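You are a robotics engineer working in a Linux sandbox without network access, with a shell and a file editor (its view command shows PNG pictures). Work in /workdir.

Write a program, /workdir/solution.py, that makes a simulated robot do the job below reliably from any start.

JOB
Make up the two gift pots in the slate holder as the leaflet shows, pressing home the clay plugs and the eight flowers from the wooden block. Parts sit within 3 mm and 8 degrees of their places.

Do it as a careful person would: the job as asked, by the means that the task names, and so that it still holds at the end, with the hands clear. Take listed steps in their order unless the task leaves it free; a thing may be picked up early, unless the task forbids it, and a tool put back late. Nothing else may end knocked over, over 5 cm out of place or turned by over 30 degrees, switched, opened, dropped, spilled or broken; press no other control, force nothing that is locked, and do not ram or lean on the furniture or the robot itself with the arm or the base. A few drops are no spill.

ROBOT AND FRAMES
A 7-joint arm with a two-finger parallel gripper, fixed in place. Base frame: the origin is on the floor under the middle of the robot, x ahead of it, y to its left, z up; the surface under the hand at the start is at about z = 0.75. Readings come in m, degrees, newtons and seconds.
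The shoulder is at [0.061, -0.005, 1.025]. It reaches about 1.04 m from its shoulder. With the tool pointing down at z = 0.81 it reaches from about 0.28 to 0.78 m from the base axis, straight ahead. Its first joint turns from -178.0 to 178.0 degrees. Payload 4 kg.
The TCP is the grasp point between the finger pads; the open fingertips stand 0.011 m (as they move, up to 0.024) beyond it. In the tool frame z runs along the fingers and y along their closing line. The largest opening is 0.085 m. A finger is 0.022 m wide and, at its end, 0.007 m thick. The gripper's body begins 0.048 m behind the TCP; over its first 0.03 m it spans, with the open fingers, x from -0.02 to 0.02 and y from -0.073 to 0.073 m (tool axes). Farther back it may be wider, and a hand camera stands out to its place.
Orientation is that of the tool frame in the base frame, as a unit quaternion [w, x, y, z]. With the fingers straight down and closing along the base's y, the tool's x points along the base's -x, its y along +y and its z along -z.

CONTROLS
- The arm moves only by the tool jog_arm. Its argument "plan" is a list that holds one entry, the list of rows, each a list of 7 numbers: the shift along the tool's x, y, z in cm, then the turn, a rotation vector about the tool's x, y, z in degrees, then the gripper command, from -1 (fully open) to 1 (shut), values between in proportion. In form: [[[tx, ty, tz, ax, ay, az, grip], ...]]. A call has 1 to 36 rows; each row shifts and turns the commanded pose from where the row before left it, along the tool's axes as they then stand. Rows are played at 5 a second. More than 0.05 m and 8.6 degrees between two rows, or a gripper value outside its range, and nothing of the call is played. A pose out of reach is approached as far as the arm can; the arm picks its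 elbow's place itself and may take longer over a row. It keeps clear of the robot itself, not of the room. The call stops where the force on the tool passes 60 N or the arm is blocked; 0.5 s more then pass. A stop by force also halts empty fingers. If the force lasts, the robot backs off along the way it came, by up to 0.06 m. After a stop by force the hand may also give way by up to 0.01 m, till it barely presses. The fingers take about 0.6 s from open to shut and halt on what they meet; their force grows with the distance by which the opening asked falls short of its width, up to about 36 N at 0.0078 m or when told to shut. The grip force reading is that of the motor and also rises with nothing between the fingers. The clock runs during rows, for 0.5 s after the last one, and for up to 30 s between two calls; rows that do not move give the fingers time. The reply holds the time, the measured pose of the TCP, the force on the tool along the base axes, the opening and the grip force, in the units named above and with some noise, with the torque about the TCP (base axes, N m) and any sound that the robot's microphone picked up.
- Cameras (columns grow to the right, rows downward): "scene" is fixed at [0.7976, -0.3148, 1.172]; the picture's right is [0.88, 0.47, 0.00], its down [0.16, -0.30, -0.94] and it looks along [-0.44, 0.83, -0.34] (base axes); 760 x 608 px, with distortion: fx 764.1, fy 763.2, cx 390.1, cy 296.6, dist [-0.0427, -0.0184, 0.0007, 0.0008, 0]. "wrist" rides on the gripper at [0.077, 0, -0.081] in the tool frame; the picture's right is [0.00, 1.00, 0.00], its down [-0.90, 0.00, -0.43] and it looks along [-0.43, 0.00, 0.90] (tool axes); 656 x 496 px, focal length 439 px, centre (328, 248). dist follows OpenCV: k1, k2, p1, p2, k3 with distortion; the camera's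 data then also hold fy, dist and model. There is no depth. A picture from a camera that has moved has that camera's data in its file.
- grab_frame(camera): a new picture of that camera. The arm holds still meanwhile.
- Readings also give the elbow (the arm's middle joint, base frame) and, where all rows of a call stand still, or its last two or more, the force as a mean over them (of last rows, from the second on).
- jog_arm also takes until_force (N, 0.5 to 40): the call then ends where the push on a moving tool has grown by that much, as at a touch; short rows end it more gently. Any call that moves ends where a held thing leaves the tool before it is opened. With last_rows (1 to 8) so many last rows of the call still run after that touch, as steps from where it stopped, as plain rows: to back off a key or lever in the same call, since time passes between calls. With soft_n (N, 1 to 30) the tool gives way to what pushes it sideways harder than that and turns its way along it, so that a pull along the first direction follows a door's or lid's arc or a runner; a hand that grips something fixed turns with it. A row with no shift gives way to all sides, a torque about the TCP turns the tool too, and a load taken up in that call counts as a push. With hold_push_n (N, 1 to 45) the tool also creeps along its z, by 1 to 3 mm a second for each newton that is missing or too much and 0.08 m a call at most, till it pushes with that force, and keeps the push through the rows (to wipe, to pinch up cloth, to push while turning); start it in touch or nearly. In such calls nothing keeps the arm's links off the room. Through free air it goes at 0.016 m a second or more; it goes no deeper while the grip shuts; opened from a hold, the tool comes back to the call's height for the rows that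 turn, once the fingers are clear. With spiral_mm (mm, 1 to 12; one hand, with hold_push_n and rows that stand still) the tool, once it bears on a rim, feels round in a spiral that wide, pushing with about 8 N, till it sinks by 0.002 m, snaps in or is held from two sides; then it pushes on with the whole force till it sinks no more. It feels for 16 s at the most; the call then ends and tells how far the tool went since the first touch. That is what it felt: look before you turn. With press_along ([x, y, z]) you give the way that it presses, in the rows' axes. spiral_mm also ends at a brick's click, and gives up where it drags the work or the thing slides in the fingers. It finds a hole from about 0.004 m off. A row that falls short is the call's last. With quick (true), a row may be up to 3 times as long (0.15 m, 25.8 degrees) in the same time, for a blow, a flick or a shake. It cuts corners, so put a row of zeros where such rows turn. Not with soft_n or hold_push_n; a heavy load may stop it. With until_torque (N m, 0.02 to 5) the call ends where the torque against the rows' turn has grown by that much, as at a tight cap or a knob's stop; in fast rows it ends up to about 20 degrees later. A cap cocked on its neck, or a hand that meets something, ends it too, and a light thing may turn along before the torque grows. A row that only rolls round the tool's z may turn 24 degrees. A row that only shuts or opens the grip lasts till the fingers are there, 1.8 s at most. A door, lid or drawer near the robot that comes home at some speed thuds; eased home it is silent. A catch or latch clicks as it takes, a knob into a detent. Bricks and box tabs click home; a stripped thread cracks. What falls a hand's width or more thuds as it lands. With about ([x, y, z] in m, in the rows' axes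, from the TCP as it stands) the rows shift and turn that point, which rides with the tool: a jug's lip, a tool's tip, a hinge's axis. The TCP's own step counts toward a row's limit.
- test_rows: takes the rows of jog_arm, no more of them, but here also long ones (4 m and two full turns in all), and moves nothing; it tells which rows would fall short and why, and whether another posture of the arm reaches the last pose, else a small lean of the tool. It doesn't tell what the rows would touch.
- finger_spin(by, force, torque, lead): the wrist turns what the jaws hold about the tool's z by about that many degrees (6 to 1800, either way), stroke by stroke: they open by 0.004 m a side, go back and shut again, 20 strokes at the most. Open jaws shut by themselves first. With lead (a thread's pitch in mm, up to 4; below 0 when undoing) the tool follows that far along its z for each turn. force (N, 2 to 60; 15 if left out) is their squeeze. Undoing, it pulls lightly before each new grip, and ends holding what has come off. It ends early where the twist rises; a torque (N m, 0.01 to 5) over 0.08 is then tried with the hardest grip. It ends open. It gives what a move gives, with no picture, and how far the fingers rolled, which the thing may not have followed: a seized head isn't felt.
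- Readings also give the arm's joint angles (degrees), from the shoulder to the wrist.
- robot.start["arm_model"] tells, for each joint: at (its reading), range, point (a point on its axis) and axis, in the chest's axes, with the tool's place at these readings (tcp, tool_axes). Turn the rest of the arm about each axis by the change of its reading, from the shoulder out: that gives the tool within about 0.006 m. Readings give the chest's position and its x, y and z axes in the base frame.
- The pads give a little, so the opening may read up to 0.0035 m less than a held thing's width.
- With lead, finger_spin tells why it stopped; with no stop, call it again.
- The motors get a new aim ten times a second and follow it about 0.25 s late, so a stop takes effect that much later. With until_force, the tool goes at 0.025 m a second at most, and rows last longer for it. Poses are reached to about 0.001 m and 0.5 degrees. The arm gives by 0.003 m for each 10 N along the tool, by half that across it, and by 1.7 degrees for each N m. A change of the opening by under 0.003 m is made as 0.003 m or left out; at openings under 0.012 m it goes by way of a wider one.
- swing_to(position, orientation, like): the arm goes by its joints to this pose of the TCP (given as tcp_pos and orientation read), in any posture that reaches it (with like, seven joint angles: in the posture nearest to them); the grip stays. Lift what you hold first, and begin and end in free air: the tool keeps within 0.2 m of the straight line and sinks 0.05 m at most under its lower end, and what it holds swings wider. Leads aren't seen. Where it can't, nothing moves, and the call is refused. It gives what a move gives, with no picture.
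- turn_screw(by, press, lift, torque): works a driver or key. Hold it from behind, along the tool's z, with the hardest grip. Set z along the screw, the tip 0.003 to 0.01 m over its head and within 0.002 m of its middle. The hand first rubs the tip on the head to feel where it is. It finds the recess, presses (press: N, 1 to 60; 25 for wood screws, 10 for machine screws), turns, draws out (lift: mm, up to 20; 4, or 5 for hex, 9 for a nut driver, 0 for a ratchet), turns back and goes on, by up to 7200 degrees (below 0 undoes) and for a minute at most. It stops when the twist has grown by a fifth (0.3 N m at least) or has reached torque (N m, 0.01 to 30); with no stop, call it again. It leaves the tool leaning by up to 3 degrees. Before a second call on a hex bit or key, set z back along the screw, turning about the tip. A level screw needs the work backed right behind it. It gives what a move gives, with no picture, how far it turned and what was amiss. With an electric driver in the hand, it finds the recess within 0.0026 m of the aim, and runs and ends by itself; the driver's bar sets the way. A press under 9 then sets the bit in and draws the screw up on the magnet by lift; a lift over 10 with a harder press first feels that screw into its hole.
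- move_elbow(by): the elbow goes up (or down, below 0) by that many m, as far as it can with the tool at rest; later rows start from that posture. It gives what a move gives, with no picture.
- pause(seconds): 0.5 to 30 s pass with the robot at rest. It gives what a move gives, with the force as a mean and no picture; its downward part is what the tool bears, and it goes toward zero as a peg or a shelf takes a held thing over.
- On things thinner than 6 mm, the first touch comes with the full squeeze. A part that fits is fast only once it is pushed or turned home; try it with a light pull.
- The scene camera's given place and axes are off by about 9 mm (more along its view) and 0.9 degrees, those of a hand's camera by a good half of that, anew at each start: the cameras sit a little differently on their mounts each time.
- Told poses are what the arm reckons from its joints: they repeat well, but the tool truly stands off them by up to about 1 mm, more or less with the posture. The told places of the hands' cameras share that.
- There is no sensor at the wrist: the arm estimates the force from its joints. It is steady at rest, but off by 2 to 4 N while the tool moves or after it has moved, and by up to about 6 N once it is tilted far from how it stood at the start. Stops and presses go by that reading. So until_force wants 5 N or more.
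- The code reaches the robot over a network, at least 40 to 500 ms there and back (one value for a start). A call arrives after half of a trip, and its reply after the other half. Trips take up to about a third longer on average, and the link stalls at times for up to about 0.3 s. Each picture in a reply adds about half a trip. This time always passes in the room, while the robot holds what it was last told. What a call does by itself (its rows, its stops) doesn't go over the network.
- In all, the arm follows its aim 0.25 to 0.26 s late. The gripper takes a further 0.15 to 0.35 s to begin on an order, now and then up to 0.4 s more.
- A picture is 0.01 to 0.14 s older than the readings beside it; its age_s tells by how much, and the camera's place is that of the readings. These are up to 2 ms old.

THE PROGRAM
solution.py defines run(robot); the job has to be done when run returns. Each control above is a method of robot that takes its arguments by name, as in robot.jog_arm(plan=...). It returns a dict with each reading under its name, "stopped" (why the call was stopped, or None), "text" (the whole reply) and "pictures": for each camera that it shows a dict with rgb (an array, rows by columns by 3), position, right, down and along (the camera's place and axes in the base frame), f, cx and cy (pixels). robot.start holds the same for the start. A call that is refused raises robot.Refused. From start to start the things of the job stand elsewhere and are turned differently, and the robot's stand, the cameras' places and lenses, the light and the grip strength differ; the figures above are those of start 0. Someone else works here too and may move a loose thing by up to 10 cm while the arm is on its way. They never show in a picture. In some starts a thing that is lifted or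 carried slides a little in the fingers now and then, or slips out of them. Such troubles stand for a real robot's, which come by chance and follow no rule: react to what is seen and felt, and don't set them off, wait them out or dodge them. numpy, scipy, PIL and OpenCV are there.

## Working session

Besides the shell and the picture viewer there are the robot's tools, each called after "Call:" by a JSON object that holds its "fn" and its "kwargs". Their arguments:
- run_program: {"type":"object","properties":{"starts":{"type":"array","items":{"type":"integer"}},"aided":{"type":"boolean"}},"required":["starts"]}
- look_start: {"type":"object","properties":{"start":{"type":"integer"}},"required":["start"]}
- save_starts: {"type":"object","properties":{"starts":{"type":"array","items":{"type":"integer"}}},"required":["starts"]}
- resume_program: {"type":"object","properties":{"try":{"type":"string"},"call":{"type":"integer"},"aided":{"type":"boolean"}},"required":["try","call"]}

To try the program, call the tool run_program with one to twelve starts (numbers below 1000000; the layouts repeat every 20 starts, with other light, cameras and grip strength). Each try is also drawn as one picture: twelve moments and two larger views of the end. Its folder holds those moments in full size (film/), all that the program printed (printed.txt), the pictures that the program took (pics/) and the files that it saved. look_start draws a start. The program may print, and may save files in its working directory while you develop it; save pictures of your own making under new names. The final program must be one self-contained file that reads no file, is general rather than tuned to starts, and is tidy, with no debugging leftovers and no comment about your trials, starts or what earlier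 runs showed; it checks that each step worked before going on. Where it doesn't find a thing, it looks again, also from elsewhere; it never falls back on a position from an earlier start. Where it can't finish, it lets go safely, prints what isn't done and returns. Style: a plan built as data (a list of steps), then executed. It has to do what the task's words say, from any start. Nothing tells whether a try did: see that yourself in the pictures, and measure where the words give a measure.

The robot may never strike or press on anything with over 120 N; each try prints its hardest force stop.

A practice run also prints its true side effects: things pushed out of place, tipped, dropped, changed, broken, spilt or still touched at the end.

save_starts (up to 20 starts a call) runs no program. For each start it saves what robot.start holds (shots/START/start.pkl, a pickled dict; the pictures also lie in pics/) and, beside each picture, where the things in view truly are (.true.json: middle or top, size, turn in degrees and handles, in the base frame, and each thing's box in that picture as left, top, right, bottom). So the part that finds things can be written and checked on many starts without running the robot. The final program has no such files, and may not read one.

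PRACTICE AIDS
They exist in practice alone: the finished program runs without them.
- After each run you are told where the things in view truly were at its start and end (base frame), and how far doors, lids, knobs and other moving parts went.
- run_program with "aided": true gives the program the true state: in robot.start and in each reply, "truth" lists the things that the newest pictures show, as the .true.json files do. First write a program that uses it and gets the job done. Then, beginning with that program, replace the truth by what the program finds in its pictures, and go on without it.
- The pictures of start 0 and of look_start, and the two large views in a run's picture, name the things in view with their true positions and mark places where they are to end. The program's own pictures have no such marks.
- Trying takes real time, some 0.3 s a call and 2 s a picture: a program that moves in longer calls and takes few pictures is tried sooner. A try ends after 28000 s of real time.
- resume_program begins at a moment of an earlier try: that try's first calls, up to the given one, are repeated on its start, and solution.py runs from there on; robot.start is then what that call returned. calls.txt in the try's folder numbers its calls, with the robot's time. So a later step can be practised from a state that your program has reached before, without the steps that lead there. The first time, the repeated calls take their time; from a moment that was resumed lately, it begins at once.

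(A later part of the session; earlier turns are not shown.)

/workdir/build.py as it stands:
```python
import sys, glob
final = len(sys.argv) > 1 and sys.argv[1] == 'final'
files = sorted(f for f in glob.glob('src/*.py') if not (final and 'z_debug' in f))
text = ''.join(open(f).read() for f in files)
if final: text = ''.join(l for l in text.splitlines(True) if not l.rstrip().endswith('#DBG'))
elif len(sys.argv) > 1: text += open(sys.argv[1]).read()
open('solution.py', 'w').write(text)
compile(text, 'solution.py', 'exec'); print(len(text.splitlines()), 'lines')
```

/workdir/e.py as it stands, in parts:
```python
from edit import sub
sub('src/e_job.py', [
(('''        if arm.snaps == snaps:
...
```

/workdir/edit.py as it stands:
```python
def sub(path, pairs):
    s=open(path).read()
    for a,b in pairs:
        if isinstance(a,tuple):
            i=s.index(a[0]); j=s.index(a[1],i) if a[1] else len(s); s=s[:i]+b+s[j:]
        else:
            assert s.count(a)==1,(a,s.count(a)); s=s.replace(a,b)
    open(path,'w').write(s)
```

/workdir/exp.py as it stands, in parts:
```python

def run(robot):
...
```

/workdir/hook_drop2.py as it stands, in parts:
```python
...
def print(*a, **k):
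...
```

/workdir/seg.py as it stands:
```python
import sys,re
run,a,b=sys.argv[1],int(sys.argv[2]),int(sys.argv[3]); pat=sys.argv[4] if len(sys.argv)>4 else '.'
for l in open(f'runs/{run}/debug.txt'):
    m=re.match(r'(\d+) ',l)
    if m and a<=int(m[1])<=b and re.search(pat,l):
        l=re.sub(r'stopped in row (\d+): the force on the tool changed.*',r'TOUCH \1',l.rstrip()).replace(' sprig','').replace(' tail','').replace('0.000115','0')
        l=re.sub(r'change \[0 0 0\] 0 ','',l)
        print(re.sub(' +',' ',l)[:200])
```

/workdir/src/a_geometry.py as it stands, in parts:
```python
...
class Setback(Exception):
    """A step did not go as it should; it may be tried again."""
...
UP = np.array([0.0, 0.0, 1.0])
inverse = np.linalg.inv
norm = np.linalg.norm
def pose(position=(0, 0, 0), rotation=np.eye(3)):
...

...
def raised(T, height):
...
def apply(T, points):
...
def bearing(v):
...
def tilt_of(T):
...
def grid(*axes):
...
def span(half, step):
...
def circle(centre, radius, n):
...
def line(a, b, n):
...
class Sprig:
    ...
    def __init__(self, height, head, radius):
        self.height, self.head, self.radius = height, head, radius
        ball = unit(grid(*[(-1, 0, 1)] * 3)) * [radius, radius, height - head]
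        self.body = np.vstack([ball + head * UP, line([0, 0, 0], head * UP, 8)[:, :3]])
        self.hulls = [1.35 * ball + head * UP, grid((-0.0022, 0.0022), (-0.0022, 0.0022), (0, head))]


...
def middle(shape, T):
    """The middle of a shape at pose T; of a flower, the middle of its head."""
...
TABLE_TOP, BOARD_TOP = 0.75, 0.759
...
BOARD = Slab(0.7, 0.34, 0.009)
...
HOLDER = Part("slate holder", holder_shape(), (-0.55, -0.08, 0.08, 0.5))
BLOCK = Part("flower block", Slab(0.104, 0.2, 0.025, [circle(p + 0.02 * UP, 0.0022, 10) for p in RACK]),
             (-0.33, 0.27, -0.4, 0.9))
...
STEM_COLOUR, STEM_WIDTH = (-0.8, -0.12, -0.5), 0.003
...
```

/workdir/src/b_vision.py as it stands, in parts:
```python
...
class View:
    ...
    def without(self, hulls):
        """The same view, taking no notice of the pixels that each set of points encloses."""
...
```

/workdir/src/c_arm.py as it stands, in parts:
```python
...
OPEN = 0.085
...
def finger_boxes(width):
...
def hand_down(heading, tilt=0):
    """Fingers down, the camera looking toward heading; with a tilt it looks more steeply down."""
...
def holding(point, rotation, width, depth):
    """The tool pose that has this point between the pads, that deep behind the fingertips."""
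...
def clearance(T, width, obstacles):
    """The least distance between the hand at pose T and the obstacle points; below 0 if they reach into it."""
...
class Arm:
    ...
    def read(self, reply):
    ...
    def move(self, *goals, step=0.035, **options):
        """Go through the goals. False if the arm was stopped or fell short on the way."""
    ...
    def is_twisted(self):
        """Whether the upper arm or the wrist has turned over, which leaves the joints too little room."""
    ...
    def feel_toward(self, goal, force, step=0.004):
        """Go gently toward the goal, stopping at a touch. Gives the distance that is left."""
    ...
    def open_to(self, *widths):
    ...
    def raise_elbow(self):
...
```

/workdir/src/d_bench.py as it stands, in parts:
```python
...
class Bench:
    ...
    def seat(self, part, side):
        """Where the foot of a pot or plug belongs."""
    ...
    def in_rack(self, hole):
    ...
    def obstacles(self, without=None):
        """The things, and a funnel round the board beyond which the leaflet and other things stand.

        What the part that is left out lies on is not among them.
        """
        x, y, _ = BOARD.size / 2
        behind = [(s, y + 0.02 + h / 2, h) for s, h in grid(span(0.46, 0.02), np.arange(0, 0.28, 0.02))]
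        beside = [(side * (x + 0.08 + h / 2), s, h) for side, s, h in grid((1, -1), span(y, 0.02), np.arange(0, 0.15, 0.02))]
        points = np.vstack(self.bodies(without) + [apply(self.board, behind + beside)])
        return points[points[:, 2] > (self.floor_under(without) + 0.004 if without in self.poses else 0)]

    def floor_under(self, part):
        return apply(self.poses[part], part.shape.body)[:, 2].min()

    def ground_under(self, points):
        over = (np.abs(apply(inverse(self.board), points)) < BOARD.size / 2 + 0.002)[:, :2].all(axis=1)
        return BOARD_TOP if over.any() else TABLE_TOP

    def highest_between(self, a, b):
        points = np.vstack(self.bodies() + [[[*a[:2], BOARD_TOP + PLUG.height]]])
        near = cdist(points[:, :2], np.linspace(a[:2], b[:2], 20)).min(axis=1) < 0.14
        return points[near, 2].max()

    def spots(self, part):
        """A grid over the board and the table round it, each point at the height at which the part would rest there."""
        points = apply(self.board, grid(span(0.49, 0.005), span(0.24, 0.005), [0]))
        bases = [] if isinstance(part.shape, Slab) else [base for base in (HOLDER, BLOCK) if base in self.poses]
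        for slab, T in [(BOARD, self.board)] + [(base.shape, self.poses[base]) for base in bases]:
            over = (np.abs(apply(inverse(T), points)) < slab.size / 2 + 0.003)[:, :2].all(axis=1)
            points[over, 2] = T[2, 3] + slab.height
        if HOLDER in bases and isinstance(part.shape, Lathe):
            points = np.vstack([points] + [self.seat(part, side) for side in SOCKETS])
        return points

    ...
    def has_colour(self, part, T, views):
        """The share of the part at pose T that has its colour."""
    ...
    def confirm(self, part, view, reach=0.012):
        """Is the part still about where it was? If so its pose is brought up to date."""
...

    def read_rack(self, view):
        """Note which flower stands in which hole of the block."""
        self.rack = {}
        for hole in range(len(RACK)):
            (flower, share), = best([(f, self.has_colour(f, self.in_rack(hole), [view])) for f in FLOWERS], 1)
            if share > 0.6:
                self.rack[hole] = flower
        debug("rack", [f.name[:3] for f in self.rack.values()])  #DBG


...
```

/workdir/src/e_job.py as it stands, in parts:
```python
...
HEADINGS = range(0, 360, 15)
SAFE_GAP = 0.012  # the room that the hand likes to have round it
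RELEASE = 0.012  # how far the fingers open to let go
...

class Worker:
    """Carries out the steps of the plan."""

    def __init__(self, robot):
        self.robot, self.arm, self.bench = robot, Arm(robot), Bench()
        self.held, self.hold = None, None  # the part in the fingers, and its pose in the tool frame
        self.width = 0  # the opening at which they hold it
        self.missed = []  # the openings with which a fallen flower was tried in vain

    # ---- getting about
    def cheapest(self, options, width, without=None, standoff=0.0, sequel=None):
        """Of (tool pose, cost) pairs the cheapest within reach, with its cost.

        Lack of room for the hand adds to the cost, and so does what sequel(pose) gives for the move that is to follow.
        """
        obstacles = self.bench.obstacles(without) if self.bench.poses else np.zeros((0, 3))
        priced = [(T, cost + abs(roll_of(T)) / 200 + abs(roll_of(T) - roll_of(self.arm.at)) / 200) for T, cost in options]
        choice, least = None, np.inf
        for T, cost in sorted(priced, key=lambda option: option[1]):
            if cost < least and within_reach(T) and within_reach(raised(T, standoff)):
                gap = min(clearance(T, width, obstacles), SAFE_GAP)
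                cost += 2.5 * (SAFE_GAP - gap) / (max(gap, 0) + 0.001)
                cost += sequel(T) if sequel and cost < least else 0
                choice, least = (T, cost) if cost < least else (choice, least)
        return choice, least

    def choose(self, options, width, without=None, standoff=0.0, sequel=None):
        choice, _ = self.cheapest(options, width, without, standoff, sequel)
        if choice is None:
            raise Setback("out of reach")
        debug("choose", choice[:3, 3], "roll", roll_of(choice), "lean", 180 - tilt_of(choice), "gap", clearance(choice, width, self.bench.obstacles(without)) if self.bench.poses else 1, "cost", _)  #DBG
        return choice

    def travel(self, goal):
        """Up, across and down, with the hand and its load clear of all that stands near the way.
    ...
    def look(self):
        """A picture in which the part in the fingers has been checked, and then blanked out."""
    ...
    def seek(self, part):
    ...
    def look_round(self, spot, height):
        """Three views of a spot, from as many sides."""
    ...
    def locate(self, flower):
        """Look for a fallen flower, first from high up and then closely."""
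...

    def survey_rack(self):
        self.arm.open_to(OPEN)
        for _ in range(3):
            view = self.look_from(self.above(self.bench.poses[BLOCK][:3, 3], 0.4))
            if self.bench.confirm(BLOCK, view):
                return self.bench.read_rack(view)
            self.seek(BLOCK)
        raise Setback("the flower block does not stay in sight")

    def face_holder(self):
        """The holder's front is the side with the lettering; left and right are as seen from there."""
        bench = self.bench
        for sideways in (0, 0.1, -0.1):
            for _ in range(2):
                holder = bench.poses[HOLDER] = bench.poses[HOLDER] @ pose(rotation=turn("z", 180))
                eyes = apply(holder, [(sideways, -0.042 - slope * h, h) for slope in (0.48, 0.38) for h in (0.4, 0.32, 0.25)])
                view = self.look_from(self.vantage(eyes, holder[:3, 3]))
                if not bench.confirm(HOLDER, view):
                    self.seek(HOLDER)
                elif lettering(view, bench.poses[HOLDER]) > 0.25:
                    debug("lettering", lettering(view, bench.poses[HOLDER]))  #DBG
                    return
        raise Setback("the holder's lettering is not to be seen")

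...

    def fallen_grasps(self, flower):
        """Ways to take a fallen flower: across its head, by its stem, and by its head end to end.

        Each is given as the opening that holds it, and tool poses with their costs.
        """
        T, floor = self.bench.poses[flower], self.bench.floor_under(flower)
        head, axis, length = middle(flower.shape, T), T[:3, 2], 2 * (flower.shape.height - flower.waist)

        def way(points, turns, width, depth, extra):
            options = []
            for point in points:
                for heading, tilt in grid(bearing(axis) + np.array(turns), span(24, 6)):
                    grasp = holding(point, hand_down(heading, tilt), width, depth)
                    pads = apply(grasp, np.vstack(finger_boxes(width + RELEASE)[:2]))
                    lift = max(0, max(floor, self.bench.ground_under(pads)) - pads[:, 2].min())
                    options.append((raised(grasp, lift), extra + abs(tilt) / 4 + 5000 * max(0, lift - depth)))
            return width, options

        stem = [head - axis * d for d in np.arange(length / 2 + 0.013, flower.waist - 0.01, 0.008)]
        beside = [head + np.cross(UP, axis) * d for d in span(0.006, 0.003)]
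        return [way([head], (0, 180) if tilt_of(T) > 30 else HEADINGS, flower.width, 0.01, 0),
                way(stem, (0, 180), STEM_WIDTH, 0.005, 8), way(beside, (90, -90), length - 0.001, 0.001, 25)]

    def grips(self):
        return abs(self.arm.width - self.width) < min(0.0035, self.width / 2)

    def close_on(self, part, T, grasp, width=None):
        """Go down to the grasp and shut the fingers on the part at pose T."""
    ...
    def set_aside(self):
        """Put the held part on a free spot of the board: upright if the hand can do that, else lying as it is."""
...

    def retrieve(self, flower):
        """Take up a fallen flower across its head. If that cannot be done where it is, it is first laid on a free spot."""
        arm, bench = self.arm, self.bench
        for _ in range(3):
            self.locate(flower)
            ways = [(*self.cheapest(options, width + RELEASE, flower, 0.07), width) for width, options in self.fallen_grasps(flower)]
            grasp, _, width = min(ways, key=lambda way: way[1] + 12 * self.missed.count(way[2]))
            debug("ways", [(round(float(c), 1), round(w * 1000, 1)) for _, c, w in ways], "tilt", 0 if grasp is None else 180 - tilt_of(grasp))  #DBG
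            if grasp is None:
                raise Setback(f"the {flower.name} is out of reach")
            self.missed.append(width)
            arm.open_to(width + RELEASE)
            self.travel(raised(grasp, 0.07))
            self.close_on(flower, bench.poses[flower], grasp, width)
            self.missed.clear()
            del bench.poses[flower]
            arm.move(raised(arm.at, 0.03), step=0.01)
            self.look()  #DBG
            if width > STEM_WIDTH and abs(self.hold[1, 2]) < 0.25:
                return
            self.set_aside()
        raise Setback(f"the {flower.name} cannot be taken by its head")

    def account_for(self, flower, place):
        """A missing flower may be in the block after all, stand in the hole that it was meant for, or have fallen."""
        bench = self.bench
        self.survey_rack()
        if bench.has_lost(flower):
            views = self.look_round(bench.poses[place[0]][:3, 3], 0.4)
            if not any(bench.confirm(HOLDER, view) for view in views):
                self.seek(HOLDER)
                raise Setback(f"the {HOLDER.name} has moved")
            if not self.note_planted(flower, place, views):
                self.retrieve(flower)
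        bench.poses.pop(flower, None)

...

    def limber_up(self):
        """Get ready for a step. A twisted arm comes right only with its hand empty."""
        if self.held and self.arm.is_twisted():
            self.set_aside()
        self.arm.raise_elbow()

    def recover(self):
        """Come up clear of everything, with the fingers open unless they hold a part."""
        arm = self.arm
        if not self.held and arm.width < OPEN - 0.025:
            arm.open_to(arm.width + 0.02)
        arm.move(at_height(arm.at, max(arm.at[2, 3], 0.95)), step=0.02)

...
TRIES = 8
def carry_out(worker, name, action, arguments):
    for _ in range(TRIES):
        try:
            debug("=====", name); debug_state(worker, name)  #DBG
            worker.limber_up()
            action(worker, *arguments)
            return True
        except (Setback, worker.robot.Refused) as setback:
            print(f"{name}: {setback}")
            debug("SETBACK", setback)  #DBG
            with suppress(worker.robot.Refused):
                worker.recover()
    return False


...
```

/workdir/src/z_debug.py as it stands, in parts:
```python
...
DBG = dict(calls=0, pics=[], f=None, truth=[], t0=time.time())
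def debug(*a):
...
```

```bash
cd /workdir && cat runs/0{4[1-9],50,53,58}_*/debug.txt | grep -E "^[0-9]+ choose" | awk '{g=$(NF-2)*1000; b=(g<-4)?"<-4":(g<0)?"-4..0":(g<2)?"0..2":(g<4)?"2..4":(g<8)?"4..8":">8"; c[b]++} END{for(k in c) print k,c[k]}'; grep -E "^[0-9]+ choose" runs/0{4[1-9],50,53,58}_*/debug.txt | awk '$(NF-2)<0.002' | cut -c6-130 | head -30
python3 - <<'E'
import glob,re,numpy as np
# stem grasps: reading after the squeeze, and distance of the grasp from the flower's centre
for d in sorted(glob.glob('/workdir/runs/05[38]_*')):
    L=open(d+'/debug.txt').read().split('\n')
    for i,l in enumerate(L):
        if ' ways ' in l:
            J=[x for x in L[i:i+12] if ' jog ' in x]
            w=[float(x.split(' w ')[1].split()[0]) for x in J]
            if not 13.5<w[0]<16: continue
            k=[j for j in range(len(w)) if w[j]<5]
            if not k: continue
            k=k[0]; P=lambda x:np.array(x.split('[')[1].split(']')[0].split(),float)
            c=P(L[i-1])*1000; t=L[i-1].split()[-1]
            print(d[-3:],l.split()[0],L[i-1].split()[2][:5],'tilt',t,'cz %.0f'%c[2],'z %.1f->%.1f'%(P(J[k-1])[2],P(J[k])[2]),'from centre %.0f'%np.linalg.norm((P(J[k])-c)[:2]),'lean',l.split()[-1][:3],'w',w[k],'g',J[k].split(' g ')[1].split()[0])
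E
```

```text
>8 2895
4..8 82
<-4 6
2..4 66
0..2 39
044_start122/debug.txt:71 choose [0.377  0.5834 0.8425] roll -53.1 lean 0.0384 gap 0.00165 cost 10.1
044_start129/debug.txt:56 choose [0.2171 0.5879 0.8429] roll -2.68 lean 0.228 gap 0.00162 cost 9.97
045_start130/debug.txt:93 choose [0.2754 0.5781 0.8446] roll 24 lean 0.276 gap 0.00199 cost 8.55
045_start133/debug.txt:57 choose [0.3675 0.1031 0.8428] roll -3.3 lean 0.542 gap 0.0017 cost 9.55
045_start134/debug.txt:56 choose [0.5174 0.351  0.8425] roll -40.6 lean 0.165 gap 0.00181 cost 9.5
045_start134/debug.txt:85 choose [0.4723 0.2558 0.845 ] roll 26.7 lean 0.139 gap 0.00198 cost 8.83
045_start137/debug.txt:57 choose [0.1453 0.4899 0.8438] roll 31.6 lean 0.264 gap 0.0013 cost 11.9
045_start138/debug.txt:60 choose [0.2643 0.5598 0.8398] roll -28.7 lean 0.445 gap 0.00195 cost 8.82
045_start138/debug.txt:65 choose [0.2641 0.5598 0.835 ] roll -28.4 lean 0.37 gap 0 cost 30.1
045_start138/debug.txt:70 choose [0.2641 0.5596 0.8351] roll -28.3 lean 0.37 gap 0 cost 30.1
045_start138/debug.txt:75 choose [0.264  0.5598 0.835 ] roll -28.4 lean 0.37 gap 0 cost 30.1
045_start138/debug.txt:80 choose [0.2641 0.5597 0.8351] roll -28.4 lean 0.37 gap 0 cost 30.1
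045_start138/debug.txt:85 choose [0.264 0.56  0.835] roll -28.4 lean 0.37 gap 0 cost 30.1
045_start140/debug.txt:118 choose [0.5994 0.436  0.8415] roll -53 lean 19.8 gap 0.00118 cost 12.9
045_start140/debug.txt:296 choose [0.6048 0.4212 0.8923] roll 45.8 lean 6.53 gap 0.000435 cost 20.7
045_start140/debug.txt:301 choose [0.6048 0.4213 0.8923] roll 45.8 lean 6.1 gap 0.000447 cost 20.3
045_start140/debug.txt:339 choose [0.6042 0.4178 0.8916] roll 52.5 lean 8 gap 0.00153 cost 12.8
045_start140/debug.txt:353 choose [0.6029 0.4171 0.8921] roll 52.5 lean 8 gap 0.00176 cost 11.5
045_start140/debug.txt:362 choose [0.6025 0.4172 0.892 ] roll 52.4 lean 8 gap 0.00157 cost 12.4
045_start140/debug.txt:371 choose [0.6013 0.4171 0.8921] roll 37.4 lean 8 gap 0.00123 cost 14.3
045_start140/debug.txt:379 choose [0.6015 0.4172 0.8919] roll 37.4 lean 8 gap 0.00134 cost 13.6
045_start140/debug.txt:388 choose [0.6014 0.4175 0.892 ] roll 37.4 lean 8 gap 0.00184 cost 11.1
045_start141/debug.txt:83 choose [0.3154 0.4158 0.8443] roll -30.9 lean 0.0918 gap 0.00197 cost 8.76
050_start140/debug.txt:283 choose [0.6052 0.4189 0.8913] roll 43.8 lean 6.58 gap 0.00114 cost 13.2
050_start140/debug.txt:285 choose [0.6052 0.4188 0.8913] roll 43.7 lean 6.99 gap 0.00112 cost 13
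053_start142/debug.txt:99 choose [0.4535 0.5106 0.8431] roll 3.92 lean 0.159 gap 0.00184 cost 9.08
053_start144/debug.txt:57 choose [0.4252 0.3657 0.8434] roll 27.1 lean 0.492 gap 0.00145 cost 11
053_start144/debug.txt:86 choose [0.3604 0.2855 0.8449] roll 46.6 lean 0.0262 gap 0.00116 cost 13.1
053_start145/debug.txt:138 choose [ 0.4262 -0.0087  0.8426] roll -0.285 lean 0.167 gap 0.00187 cost 8.96
058_start145/debug.txt:94 choose [0.4107 0.094  0.842 ] roll 7.83 lean 0.205 gap 0.00133 cost 11.5
142 154 bunny tilt 50 cz 782 z 786.5->786.7 from centre 18 lean 0.0 w 2.9 g 17.7
142 246 bunny tilt 85 cz 761 z 783.1->782.9 from centre 7 lean 0.0 w 2.9 g 17.6
142 346 bunny tilt 85 cz 762 z 785.5->785.4 from centre 32 lean 24 w 2.9 g 7.1
142 550 stati tilt 64 cz 784 z 793.3->793.6 from centre 16 lean 0.0 w 2.9 g 17.5
142 636 stati tilt 84 cz 763 z 783.2->783.3 from centre 6 lean 0.0 w 2.9 g 17.4
143 146 bunny tilt 85 cz 764 z 783.3->783.3 from centre 23 lean 0.0 w 2.9 g 35.8
143 230 bunny tilt 58 cz 778 z 789.8->789.8 from centre 13 lean 0.0 w 2.9 g 34.7
143 316 bunny tilt 85 cz 763 z 783.4->783.1 from centre 23 lean 0.0 w 2.9 g 23.9
143 584 stati tilt 64 cz 786 z 795.3->795.1 from centre 17 lean 0.0 w 2.9 g 35.8
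143 674 cotto tilt 84 cz 763 z 783.5->783.0 from centre 7 lean 0.0 w 2.9 g 33.6
143 758 straw tilt 73 cz 787 z 799.6->800.0 from centre 34 lean 6 w 2.9 g 35.3
144 137 bunny tilt 85 cz 763 z 785.5->785.9 from centre 3 lean 12 w 2.7 g 17.7
144 444 bunny tilt 85 cz 762 z 784.0->784.0 from centre 24 lean 0.0 w 2.7 g 10.5
144 841 straw tilt 65 cz 780 z 786.7->786.7 from centre 30 lean 0.0 w 2.7 g 17.7
145 191 bunny tilt 59 cz 778 z 787.2->787.3 from centre 21 lean 0.0 w 2.9 g 20.4
145 212 bunny tilt 85 cz 760 z 784.1->784.1 from centre 9 lean 6 w 2.9 g 20.4
145 568 stati tilt 84 cz 762 z 783.6->783.8 from centre 5 lean 0.0 w 2.9 g 20.5
145 794 straw tilt 75 cz 787 z 801.5->801.5 from centre 34 lean 6 w 2.9 g 21
146 226 bunny tilt 85 cz 763 z 784.9->785.0 from centre 9 lean 6 w 2.7 g 17.3
146 327 bunny tilt 85 cz 762 z 784.6->783.9 from centre 1 lean 0.0 w 2.7 g 16.2
146 454 stati tilt 71 cz 790 z 804.8->804.7 from centre 24 lean 18 w 0.0 g 16.7
146 832 cotto tilt 78 cz 784 z 799.1->799.5 from centre 15 lean 0.0 w 2.7 g 17.2
147 150 bunny tilt 85 cz 762 z 784.2->787.1 from centre 23 lean 0.0 w 0.0 g 28.4
147 331 bunny tilt 85 cz 762 z 784.3->786.3 from centre 24 lean 6 w 0.0 g 21.4
147 360 bunny tilt 85 cz 762 z 784.7->786.4 from centre 26 lean 6 w 0.0 g 32.3
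147 1165 straw tilt 84 cz 765 z 783.6->783.8 from centre 32 lean 0.0 w 2.7 g 34.4
148 145 bunny tilt 80 cz 789 z 808.6->809.1 from centre 27 lean 12 w 0.0 g 21.4
148 205 bunny tilt 78 cz 786 z 805.0->806.0 from centre 21 lean 18 w 0.0 g 21.6
148 266 bunny tilt 77 cz 785 z 804.2->804.3 from centre 25 lean 6 w 2.7 g 21.3
148 916 stati tilt 84 cz 789 z 808.2->808.1 from centre 4 lean 0.0 w 2.7 g 21.3
148 1008 stati tilt 84 cz 763 z 783.6->784.1 from centre 2 lean 0.0 w 2.7 g 21.7
148 1102 cotto tilt 84 cz 764 z 785.0->784.9 from centre 17 lean 0.0 w 2.7 g 21.4
149 148 bunny tilt 85 cz 761 z 784.0->784.0 from centre 2 lean 6 w 2.7 g 17.7
149 399 stati tilt 101 cz 771 z 790.1->790.1 from centre 5 lean 0.0 w 2.7 g 17.6
150 409 stati tilt 84 cz 763 z 786.5->786.1 from centre 9 lean 12 w 2.6 g 18
150 690 straw tilt 84 cz 764 z 785.8->785.7 from centre 15 lean 0.0 w 2.6 g 17.8
```

```bash
cd /workdir && python3 - <<'E'
from edit import sub
sub('src/d_bench.py', [
(('    def ground_under(', '    def highest_between('), '''    def ground_under(self, points, bases=(HOLDER, BLOCK)):
        """For each point the height of the table, of the board or of one of the bases, whichever is under it."""
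        heights = np.full(len(points), TABLE_TOP)
        for slab, T in [(BOARD, self.board)] + [(base.shape, self.poses[base]) for base in bases if base in self.poses]:
            over = (np.abs(apply(inverse(T), points)) < slab.size / 2 + 0.002)[:, :2].all(axis=1)
            heights[over] = T[2, 3] + slab.height
        return heights

'''),
(('        bases = [] if isinstance(part.shape, Slab)', '            points = np.vstack([points] + [self.seat('), '''        points[:, 2] = self.ground_under(points, () if isinstance(part.shape, Slab) else (HOLDER, BLOCK))
        if HOLDER in self.poses and isinstance(part.shape, Lathe):
'''),
('y + 0.02 + h / 2, h)', 'y + 0.03 + h / 2, h)'),
('''        return points[points[:, 2] > (self.floor_under(without) + 0.004 if without in self.poses else 0)]

    def floor_under(self, part):
        return apply(self.poses[part], part.shape.body)[:, 2].min()
''', '''        floor = apply(self.poses[without], without.shape.body)[:, 2].min() if without in self.poses else 0
        return points[points[:, 2] > floor + 0.004]
'''),
('def read_rack(self, view):', 'def read_rack(self, views):'),
('self.has_colour(f, self.in_rack(hole), [view])', 'self.has_colour(f, self.in_rack(hole), views)'),
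])
sub('src/e_job.py', [
('''class Worker:
''', '''def can_plant(hold):
    """Whether a flower, held like this, has its stem along the fingers or can be swivelled there."""
    return abs(hold[1, 2]) < 0.25 and hold[2, 2] < 0.2


class Worker:
'''),
('''        """Of (tool pose, cost) pairs the cheapest within reach, with its cost.

        Lack of room for the hand adds to the cost, and so does''', '''        """Of (tool pose, cost) pairs the cheapest that is within reach and has room for the hand, with its cost.

        Scant room adds to the cost, and so does'''),
('cost += 2.5 * (SAFE_GAP - gap) / (max(gap, 0) + 0.001)', 'cost += 2.5 * (SAFE_GAP - gap) / (max(gap, 0) + 0.001) if gap > -0.005 else np.inf'),
('raise Setback("out of reach")', 'raise Setback("the hand cannot get there")'),
(('    def survey_rack(self):', '    def face_holder('), '''    def survey_rack(self):
        bench = self.bench
        self.arm.open_to(OPEN)
        for _ in range(3):
            views = self.look_round(bench.poses[BLOCK][:3, 3], 0.4)
            if all(bench.confirm(BLOCK, view) for view in views):
                return bench.read_rack(views)
            self.seek(BLOCK)
        raise Setback("the flower block does not stay in sight")

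'''),
(('    def fallen_grasps(', '    def grips('), '''    def fallen_grasps(self, flower):
        """Ways to take hold of a fallen flower: across its head, by its stem, or with the shut fingers on its stem.

        Each is given as its opening, and tool poses with their costs.
        """
        T = self.bench.poses[flower]
        head, axis = middle(flower.shape, T), T[:3, 2]

        def way(points, turns, width, depth, extra):
            options = []
            for point in points:
                for heading, tilt in grid(bearing(axis) + np.array(turns), span(24, 6) if width else [0]):
                    grasp = holding(point, hand_down(heading, tilt), width, depth)
                    pads = apply(grasp, np.vstack(finger_boxes(width + RELEASE * bool(width))[:2]))
                    lift = max(0, (self.bench.ground_under(pads) - pads[:, 2]).max() - 0.001)
                    direct = width == flower.width and can_plant(inverse(grasp) @ T)
                    cost = extra + 8 * (not direct) + abs(tilt) / 4 + 8000 * max(0, lift - depth / 3)
                    options.append((raised(grasp, lift), cost))
            return width, options

        stem = [head - axis * d for d in np.arange(flower.shape.height - flower.waist + 0.013, flower.waist - 0.01, 0.008)]
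        beside = [point + np.cross(UP, axis) * d for point in stem[:2] for d in span(0.004, 0.002)]
        return [way([head], (0, 180) if tilt_of(T) > 30 else HEADINGS, flower.width, 0.01, 0),
                way(stem, (0, 180), STEM_WIDTH, 0.005, 0), way(beside, (0, 180), 0, 0, 0)]

'''),
(('    def retrieve(self, flower):', '    def account_for('), '''    def drag_clear(self, flower, touch):
        """Bear on a fallen flower's stem with the shut fingers, and draw it toward where there is most room."""
        arm, things = self.arm, self.bench.obstacles(flower)
        shift = max(circle([0, 0, 0], 0.04, 24)[:, :3],
                    key=lambda shift: sum(clearance(pose(s * shift) @ touch, 0, things) for s in (0.25, 0.5, 1)))
        arm.move(raised(touch, 0.02))
        if arm.feel_toward(raised(touch, -0.002), 5, step=0.002) < 0.008:
            arm.move(pose(shift) @ arm.at, step=0.004, hold_push_n=6)
        arm.move(raised(arm.at, 0.05))
        self.bench.poses[flower] = pose(shift) @ self.bench.poses[flower]

    def retrieve(self, flower):
        """Take up a fallen flower across its head. If that cannot be done where it is, it is first brought to a free spot."""
        arm, bench = self.arm, self.bench
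        for _ in range(4):
            self.locate(flower)
            ways = [(*self.cheapest(options, width + RELEASE * bool(width), flower, 0.07), width)
                    for width, options in self.fallen_grasps(flower)]
            grasp, _, width = min(ways, key=lambda way: min(way[1], 12 if way[0] is not None and not way[2] else np.inf) + 12 * self.missed.count(way[2]) + 14 * (not way[2]))
            debug("ways", [(round(float(c), 1), round(w * 1000, 1)) for _, c, w in ways], "chosen", width * 1000, "tilt", 0 if grasp is None else 180 - tilt_of(grasp))  #DBG
            if grasp is None:
                raise Setback(f"the hand cannot get at the {flower.name}")
            self.missed.append(width)
            arm.open_to(width + RELEASE * bool(width))
            self.travel(raised(grasp, 0.07))
            if not width:
                self.drag_clear(flower, grasp)
                continue
            self.close_on(flower, bench.poses[flower], grasp, width)
            self.missed.clear()
            del bench.poses[flower]
            arm.move(raised(arm.at, 0.03), step=0.01)
            self.look()  #DBG
            if width == flower.width and can_plant(self.hold):
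                return
            self.set_aside()
        raise Setback(f"the {flower.name} cannot be taken by its head")

'''),
(('    def limber_up(self):', '    def recover('), '''    def get_ready(self, afresh):
        """Make ready for a step. A held part is put down in order to start afresh, or if the arm is twisted."""
        if self.held and (afresh or self.arm.is_twisted()):
            self.set_aside()
        self.arm.raise_elbow()

'''),
('worker.limber_up()', 'worker.get_ready(afresh=attempt % 3 == 2)'),
('    for _ in range(TRIES):', '    for attempt in range(TRIES):'),
])
E
python3 build.py; cat mkexp.py; grep -n "back right" runs/058_start147/states.txt | cut -c1-90;  grep -n "back left\|front" runs/058_start148/states.txt | cut -c1-90; wc -l runs/058_start147/calls.txt; tail -1 runs/058_start147/debug.txt | cut -c1-30
```

```text
1710 lines
"""mkexp.py run call nsteps [hookfile]: exp.py that resumes the program from a step's beginning"""
import sys,os
run,call,n=sys.argv[1],int(sys.argv[2]),int(sys.argv[3])
S=[l for l in open(f'runs/{run}/states.txt') if eval(l)['call']==call][-1]
hook=open(sys.argv[4]).read() if len(sys.argv)>4 else ''
open('exp.py','w').write(hook+f'''
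def run(robot):
    worker, steps = resumed(robot, {S.strip()})
    steps = steps[:{n}]
    while steps and carry_out(worker, *steps[0]):
        steps.pop(0)
    carry_out(worker, "clear the hand", Worker.finish, ())
    print("Not done:", [s[0] for s in steps])
''')
os.system('python3 build.py exp.py')
20:{'call': 420, 'step': 'bunny tail into the green plug, back right', 'mount': [[0.003513
21:{'call': 435, 'step': 'bunny tail into the green plug, back right', 'mount': [[0.003513
22:{'call': 463, 'step': 'bunny tail into the green plug, back right', 'mount': [[0.003513
23:{'call': 494, 'step': 'bunny tail into the green plug, back right', 'mount': [[0.003513
24:{'call': 522, 'step': 'bunny tail into the green plug, back right', 'mount': [[0.003513
25:{'call': 550, 'step': 'bunny tail into the green plug, back right', 'mount': [[0.003513
31:{'call': 804, 'step': 'statice into the brown plug, back right', 'mount': [[0.003513876
32:{'call': 820, 'step': 'statice into the brown plug, back right', 'mount': [[0.003513876
33:{'call': 854, 'step': 'statice into the brown plug, back right', 'mount': [[0.003513876
34:{'call': 946, 'step': 'statice into the brown plug, back right', 'mount': [[0.003513876
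35:{'call': 968, 'step': 'cotton boll into the green plug, middle', 'mount': [[0.003513876
36:{'call': 983, 'step': 'cotton boll into the green plug, middle', 'mount': [[0.003513876
37:{'call': 1012, 'step': 'cotton boll into the green plug, middle', 'mount': [[0.00351387
38:{'call': 1041, 'step': 'cotton boll into the green plug, middle', 'mount': [[0.00351387
39:{'call': 1070, 'step': 'cotton boll into the green plug, middle', 'mount': [[0.00351387
40:{'call': 1098, 'step': 'cotton boll into the green plug, middle', 'mount': [[0.00351387
41:{'call': 1128, 'step': 'straw flower into the brown plug, middle', 'mount': [[0.0035138
42:{'call': 1143, 'step': 'straw flower into the brown plug, middle', 'mount': [[0.0035138
43:{'call': 1239, 'step': 'straw flower into the brown plug, middle', 'mount': [[0.0035138
44:{'call': 1253, 'step': 'clear the hand', 'mount': [[0.003513876612443539, -0.8995212091
4:{'call': 17, 'step': "find the holder's front", 'mount': [[0.00462319785360475, -0.90231
11:{'call': 107, 'step': 'bunny tail into the green plug, front', 'mount': [[0.00462319785
12:{'call': 123, 'step': 'bunny tail into the green plug, front', 'mount': [[0.00462319785
13:{'call': 152, 'step': 'bunny tail into the green plug, front', 'mount': [[0.00462319785
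14:{'call': 183, 'step': 'bunny tail into the green plug, front', 'mount': [[0.00462319785
15:{'call': 212, 'step': 'bunny tail into the green plug, front', 'mount': [[0.00462319785
16:{'call': 244, 'step': 'bunny tail into the green plug, front', 'mount': [[0.00462319785
17:{'call': 319, 'step': 'bunny tail into the green plug, back left', 'mount': [[0.0046231
18:{'call': 338, 'step': 'bunny tail into the green plug, back left', 'mount': [[0.0046231
19:{'call': 367, 'step': 'bunny tail into the green plug, back left', 'mount': [[0.0046231
20:{'call': 398, 'step': 'bunny tail into the green plug, back left', 'mount': [[0.0046231
21:{'call': 428, 'step': 'bunny tail into the green plug, back left', 'mount': [[0.0046231
22:{'call': 460, 'step': 'bunny tail into the green plug, back left', 'mount': [[0.0046231
23:{'call': 492, 'step': 'bunny tail into the green plug, back right', 'mount': [[0.004623
24:{'call': 508, 'step': 'bunny tail into the green plug, back right', 'mount': [[0.004623
25:{'call': 540, 'step': 'bunny tail into the green plug, back right', 'mount': [[0.004623
26:{'call': 571, 'step': 'bunny tail into the green plug, back right', 'mount': [[0.004623
27:{'call': 616, 'step': 'statice into the brown plug, front', 'mount': [[0.00462319785360
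28:{'call': 632, 'step': 'statice into the brown plug, front', 'mount': [[0.00462319785360
29:{'call': 663, 'step': 'statice into the brown plug, front', 'mount': [[0.00462319785360
30:{'call': 694, 'step': 'statice into the brown plug, front', 'mount': [[0.00462319785360
31:{'call': 723, 'step': 'statice into the brown plug, front', 'mount': [[0.00462319785360
32:{'call': 754, 'step': 'statice into the brown plug, front', 'mount': [[0.00462319785360
33:{'call': 785, 'step': 'statice into the brown plug, back left', 'mount': [[0.0046231978
34:{'call': 801, 'step': 'statice into the brown plug, back left', 'mount': [[0.0046231978
35:{'call': 832, 'step': 'statice into the brown plug, back left', 'mount': [[0.0046231978
36:{'call': 863, 'step': 'statice into the brown plug, back left', 'mount': [[0.0046231978
37:{'call': 894, 'step': 'statice into the brown plug, back left', 'mount': [[0.0046231978
38:{'call': 971, 'step': 'statice into the brown plug, back right', 'mount': [[0.004623197
39:{'call': 986, 'step': 'statice into the brown plug, back right', 'mount': [[0.004623197
40:{'call': 1064, 'step': 'cotton boll into the green plug, middle', 'mount': [[0.00462319
41:{'call': 1079, 'step': 'cotton boll into the green plug, middle', 'mount': [[0.00462319
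42:{'call': 1156, 'step': 'straw flower into the brown plug, middle', 'mount': [[0.0046231
43:{'call': 1171, 'step': 'straw flower into the brown plug, middle', 'mount': [[0.0046231
44:{'call': 1248, 'step': 'straw flower into the brown plug, middle', 'mount': [[0.0046231
45:{'call': 1299, 'step': 'clear the hand', 'mount': [[0.00462319785360475, -0.90231350712
1259 runs/058_start147/calls.txt
1258   jog 2498 [ 538.     8.7
```

```bash
cd /workdir && python3 - <<'E'
from edit import sub
sub('src/e_job.py', [
('        self.missed = []  # the openings with which a fallen flower was tried in vain\n', '        self.misses = 0  # how often a fallen flower was grasped at in vain\n'),
(('    def fallen_grasps(', '    def grips('), '''    def fallen_grasps(self, flower, points, width, depth):
        """Tool poses that close across a fallen flower at one of these points, with their costs."""
        T, options = self.bench.poses[flower], []
        headings = bearing(T[:3, 2]) + np.array((0, 180) if tilt_of(T) > 30 else HEADINGS)
        for point in points:
            for heading, tilt in grid(headings, span(24, 6)):
                grasp = holding(point, hand_down(heading, tilt), width, depth)
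                pads = apply(grasp, np.vstack(finger_boxes(width + RELEASE)[:2]))
                lift = max(0, (self.bench.ground_under(pads) - pads[:, 2]).max() - 0.001)
                interim = width == STEM_WIDTH or not can_plant(inverse(grasp) @ T)
                options.append((raised(grasp, lift), abs(tilt) / 4 + 8 * interim + 8000 * max(0, lift - depth / 3)))
        return options

'''),
(('    def drag_clear(', '    def account_for('), '''    def drag_clear(self, flower):
        """Bear on a fallen flower's stem with the shut fingers, and draw it toward where there is most room."""
        arm, T, things = self.arm, self.bench.poses[flower], self.bench.obstacles(flower)
        touches = [(holding(point + np.cross(UP, T[:3, 2]) * aside, hand_down(bearing(T[:3, 2]) + spin), 0, 0), 0)
                   for point in apply(T, flower.shape.stem[:2]) for aside in span(0.004, 0.001) for spin in (0, 180)]
        touch = self.choose(touches, 0, flower, 0.07)
        shift = max(circle([0, 0, 0], 0.04, 24)[:, :3],
                    key=lambda shift: sum(clearance(pose(s * shift) @ touch, 0, things) for s in (0.25, 0.5, 1)))
        debug("drag", shift)  #DBG
        arm.open_to(0)
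        self.travel(raised(touch, 0.07))
        arm.move(raised(touch, 0.03))
        if arm.feel_toward(raised(touch, -0.002), 5, step=0.002) < 0.008:
            arm.move(pose(shift) @ arm.at, step=0.004, hold_push_n=6)
        arm.move(raised(arm.at, 0.05))

    def retrieve(self, flower):
        """Take up a fallen flower across its head. If that cannot be done where it is, it is first brought to a free spot."""
        arm, bench = self.arm, self.bench
        for _ in range(4):
            self.locate(flower)
            T = bench.poses[flower]
            ways = [([middle(flower.shape, T)], flower.width, 0.01), (apply(T, flower.shape.stem), STEM_WIDTH, 0.005)]
            grasp, cost, width = min([(*self.cheapest(self.fallen_grasps(flower, points, width, depth), width + RELEASE, flower, 0.07), width)
                                      for points, width, depth in ways], key=lambda way: way[1])
            debug("ways", (round(float(cost), 1), width * 1000), "misses", self.misses, "tilt", 0 if grasp is None else 180 - tilt_of(grasp))  #DBG
            self.misses += 1
            if cost + 12 * self.misses > 36:
                self.misses = 0
                self.drag_clear(flower)
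                continue
            arm.open_to(width + RELEASE)
            self.travel(raised(grasp, 0.07))
            self.close_on(flower, T, grasp, width)
            self.misses = 0
            del bench.poses[flower]
            arm.move(raised(arm.at, 0.03), step=0.01)
            self.look()  #DBG
            if width == flower.width and can_plant(self.hold):
                return
            self.set_aside()
        raise Setback(f"the {flower.name} cannot be taken by its head")

'''),
])
sub('src/a_geometry.py', [
('''        self.body = np.vstack([ball + head * UP, line([0, 0, 0], head * UP, 8)[:, :3]])
''', '''        self.stem = np.outer(np.arange(2 * head - height - 0.013, 0.01, -0.008), UP)  # where it can be pinched
        self.body = np.vstack([ball + head * UP, line([0, 0, 0], head * UP, 8)[:, :3]])
''')])
E
python3 mkexp.py 058_start147 494 1
```

```text
1712 lines
```

Call:
{"fn": "resume_program", "kwargs": {"try": "058_start147", "call": 494, "aided": true}}

```text
start 147: the program ran to its end; ended at 1252 s after 125 calls; force stops 0; side effects: none; picture: runs/059_start147/film.png
truly, at the start (base frame, m): slate pot holder middle [0.573, 0.009, 0.774], turned -109.0 degrees; white gift pot middle [0.385, 0.079, 0.786], turned -131.0 degrees; blue gift pot middle [0.304, 0.219, 0.786], turned 112.0 degrees; green clay plug middle [0.345, 0.329, 0.788], turned -60.0 degrees; wired bunny tail middle [0.39, -0.231, 0.801], turned -90.0 degrees; wired bunny tail middle [0.44, -0.291, 0.801], turned -90.0 degrees; wired bunny tail middle [0.49, -0.231, 0.801], turned -90.0 degrees; wired cotton boll middle [0.539, -0.29, 0.815], turned -90.0 degrees; brown clay plug middle [0.563, 0.285, 0.788], turned 45.0 degrees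; wired statice sprig middle [0.39, -0.291, 0.798], turned -90.0 degrees; wired statice sprig middle [0.44, -0.231, 0.798], turned -90.0 degrees; wired statice sprig middle [0.49, -0.29, 0.798], turned -90.0 degrees; wired straw flower middle [0.539, -0.23, 0.814], turned -90.0 degrees; grey project board middle [0.465, -0.01, 0.754], turned -90.0 degrees; gift pot pair leaflet middle [0.765, -0.05, 0.883], turned -90.0 degrees; flower block middle [0.465, -0.26, 0.771], turned -90.0 degrees
truly, at the end (base frame, m): slate pot holder middle [0.573, 0.009, 0.774], turned -109.0 degrees; white gift pot middle [0.592, 0.059, 0.796], turned -123.0 degrees; blue gift pot middle [0.555, -0.039, 0.796], turned 63.0 degrees; green clay plug middle [0.592, 0.059, 0.802], turned -96.0 degrees; wired bunny tail middle [0.6, 0.071, 0.854], turned 74.0 degrees; wired bunny tail middle [0.598, 0.045, 0.854], turned 46.0 degrees; wired bunny tail middle [0.577, 0.06, 0.854], turned -104.0 degrees; wired cotton boll middle [0.539, -0.29, 0.815], turned -90.0 degrees; brown clay plug middle [0.555, -0.039, 0.802], turned 11.0 degrees; wired statice sprig middle [0.391, -0.29, 0.798], turned -90.0 degrees; wired statice sprig middle [0.44, -0.231, 0.798], turned -90.0 degrees; wired statice sprig middle [0.49, -0.291, 0.798], turned -90.0 degrees; wired straw flower middle [0.539, -0.23, 0.814], turned -90.0 degrees; grey project board middle [0.465, -0.01, 0.754], turned -90.0 degrees; gift pot pair leaflet middle [0.765, -0.05, 0.883], turned -90.0 degrees; flower block middle [0.465, -0.26, 0.771], turned -90.0 degrees
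Not done: []
```

```bash
cd /workdir && python3 seg.py 059_start147 494 620 "fit bunny|ways|drag|SETB|depth|rack" | cut -c1-140; n=$(grep " drag " runs/059_start147/debug.txt | head -1 | cut -d' ' -f1); python3 seg.py 059_start147 $n $((n+6)) "jog|choose" | cut -c1-250; python3 mkexp.py 058_start148 398 1
```

```text
501 rack [cot sta sta str sta cot]
514 fit bunny [ 0.4838 -0.1963 0.7613] yaw -49.1 tilt 82.5 score 0.775 err [0.8 -0.3 -1.7] 28.9 85
520 fit bunny [ 0.4838 -0.1959 0.762 ] yaw -66.1 tilt 87.5 score 0.831 err [0.8 0.1 -1] 11.9 85
520 ways (224.3, 3.0) misses 0 tilt 0
520 drag [-0.0104 0.0386 0. ]
533 fit bunny [ 0.4823 -0.188 0.761 ] yaw -60.0 tilt 86.6 score 0.856 err [1.3 -0 -2] -4.01 85
539 fit bunny [ 0.4816 -0.1881 0.762 ] yaw -58.4 tilt 85.9 score 0.901 err [0.6 -0.1 -1] -2.35 85
539 ways (44.0, 13.299999999999999) misses 0 tilt 12
539 drag [-0.02 0.0346 0. ]
552 fit bunny [ 0.477 -0.178 0.7623] yaw -47.8 tilt 84.4 score 0.873 err [1 0 -0.7] 20.2 85
558 fit bunny [ 0.4764 -0.178 0.7624] yaw -50.0 tilt 85.8 score 0.913 err [0.4 -0 -0.6] 18 85
558 ways (15.6, 3.0) misses 0 tilt 0
578 fit bunny [ 0.4257 -0.129 0.7616] yaw 59.9 tilt 86.0 score 0.883 err [0.7 -1 -1.4] -6.14 85
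584 fit bunny [ 0.4249 -0.1285 0.7626] yaw 53.2 tilt 84.5 score 0.929 err [-0.1 -0.5 -0.4] -12.8 85
584 ways (0.1, 13.299999999999999) misses 0 tilt 0
610 depth 15.8 snap 1
520 choose [ 0.4833 -0.1919 0.7862] roll 38.1 lean 0 gap 0.000109 cost 27.2
521 jog 1046 [ 453.4 -245. 924.6] F [-0.2 0.5 -1.6] w 0 g 31.1 J [ 7 120 -11 20 13]
522 jog 1050 [ 483.5 -191.8 856. ] F [0.3 0.8 -1.2] w 0 g 31.4 J [-2 99 2 48 37]
523 jog 1052 [ 483.8 -191.9 816.5] F [-0.9 0.7 -0.7] w 0 g 31.4 J [ -2 101 2 42 36]
524 jog 1056 [ 483.6 -192.4 789.8] F [-0.6 0.1 -0.4] w 0 g 31.3 J [ -2 102 2 38 37] TOUCH 17
525 jog 1058 [ 474.9 -156. 782.7] F [0.2 -4.1 5.5] w 0 g 30.2 J [ -1 107 2 34 33]
526 jog 1060 [ 473.3 -153.7 829.1] F [0.2 0.7 -2.1] w 0 g 31.5 J [ -2 105 2 42 33]
1712 lines
```

Call:
{"fn": "resume_program", "kwargs": {"try": "058_start148", "call": 398, "aided": true}}

```text
start 148: the program ran to its end; ended at 2639 s after 733 calls; force stops 0; side effects: none; picture: runs/060_start148/film.png
truly, at the start (base frame, m): slate pot holder middle [0.448, 0.384, 0.774], turned -35.0 degrees; white gift pot middle [0.446, 0.564, 0.786], turned -28.0 degrees; blue gift pot middle [0.242, 0.373, 0.786], turned -72.0 degrees; green clay plug middle [0.262, 0.517, 0.788], turned 156.0 degrees; wired bunny tail middle [0.51, 0.184, 0.801], turned -45.0 degrees; wired bunny tail middle [0.587, 0.177, 0.801], turned -45.0 degrees; wired bunny tail middle [0.58, 0.255, 0.801], turned -45.0 degrees; wired cotton boll middle [0.657, 0.247, 0.815], turned -45.0 degrees; brown clay plug middle [0.086, 0.559, 0.788], turned 136.0 degrees; wired statice sprig middle [0.552, 0.142, 0.798], turned -45.0 degrees; wired statice sprig middle [0.544, 0.219, 0.798], turned -45.0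 degrees; wired statice sprig middle [0.623, 0.212, 0.798], turned -45.0 degrees; wired straw flower middle [0.614, 0.289, 0.814], turned -45.0 degrees; flower block middle [0.583, 0.216, 0.771], turned -45.0 degrees; grey project board middle [0.407, 0.393, 0.754], turned -45.0 degrees
truly, at the end (base frame, m): slate pot holder middle [0.447, 0.384, 0.774], turned -36.0 degrees; white gift pot middle [0.405, 0.414, 0.796], turned -33.0 degrees; blue gift pot middle [0.488, 0.354, 0.796], turned -107.0 degrees; green clay plug middle [0.405, 0.414, 0.802], turned -158.0 degrees; wired bunny tail middle [0.517, 0.17, 0.801], turned -41.0 degrees; wired bunny tail middle [0.419, 0.412, 0.854], turned 29.0 degrees; wired bunny tail middle [0.531, 0.303, 0.763], turned 121.0 degrees; wired cotton boll middle [0.661, 0.242, 0.815], turned -41.0 degrees; brown clay plug middle [0.488, 0.354, 0.802], turned 84.0 degrees; wired statice sprig middle [0.562, 0.131, 0.798], turned -42.0 degrees; wired statice sprig middle [0.55, 0.207, 0.798], turned -19.0 degrees; wired statice sprig middle [0.627, 0.205, 0.798], turned -42.0 degrees; wired straw flower middle [0.617, 0.283, 0.814], turned -42.0 degrees; grey project board middle [0.407, 0.392, 0.754], turned -45.0 degrees; flower block middle [0.589, 0.207, 0.771], turned -42.0 degrees; gift pot pair leaflet middle [0.647, 0.576, 0.883], turned -45.0 degrees
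bunny tail into the green plug, back left: the bunny tail cannot be taken by its head
bunny tail into the green plug, back left: the bunny tail cannot be taken by its head
bunny tail into the green plug, back left: the bunny tail cannot be taken by its head
bunny tail into the green plug, back left: the bunny tail cannot be taken by its head
bunny tail into the green plug, back left: the bunny tail cannot be taken by its head
bunny tail into the green plug, back left: the bunny tail cannot be taken by its head
bunny tail into the green plug, back left: the bunny tail cannot be taken by its head
bunny tail into the green plug, back left: the bunny tail cannot be taken by its head
Not done: ['bunny tail into the green plug, back left']
```

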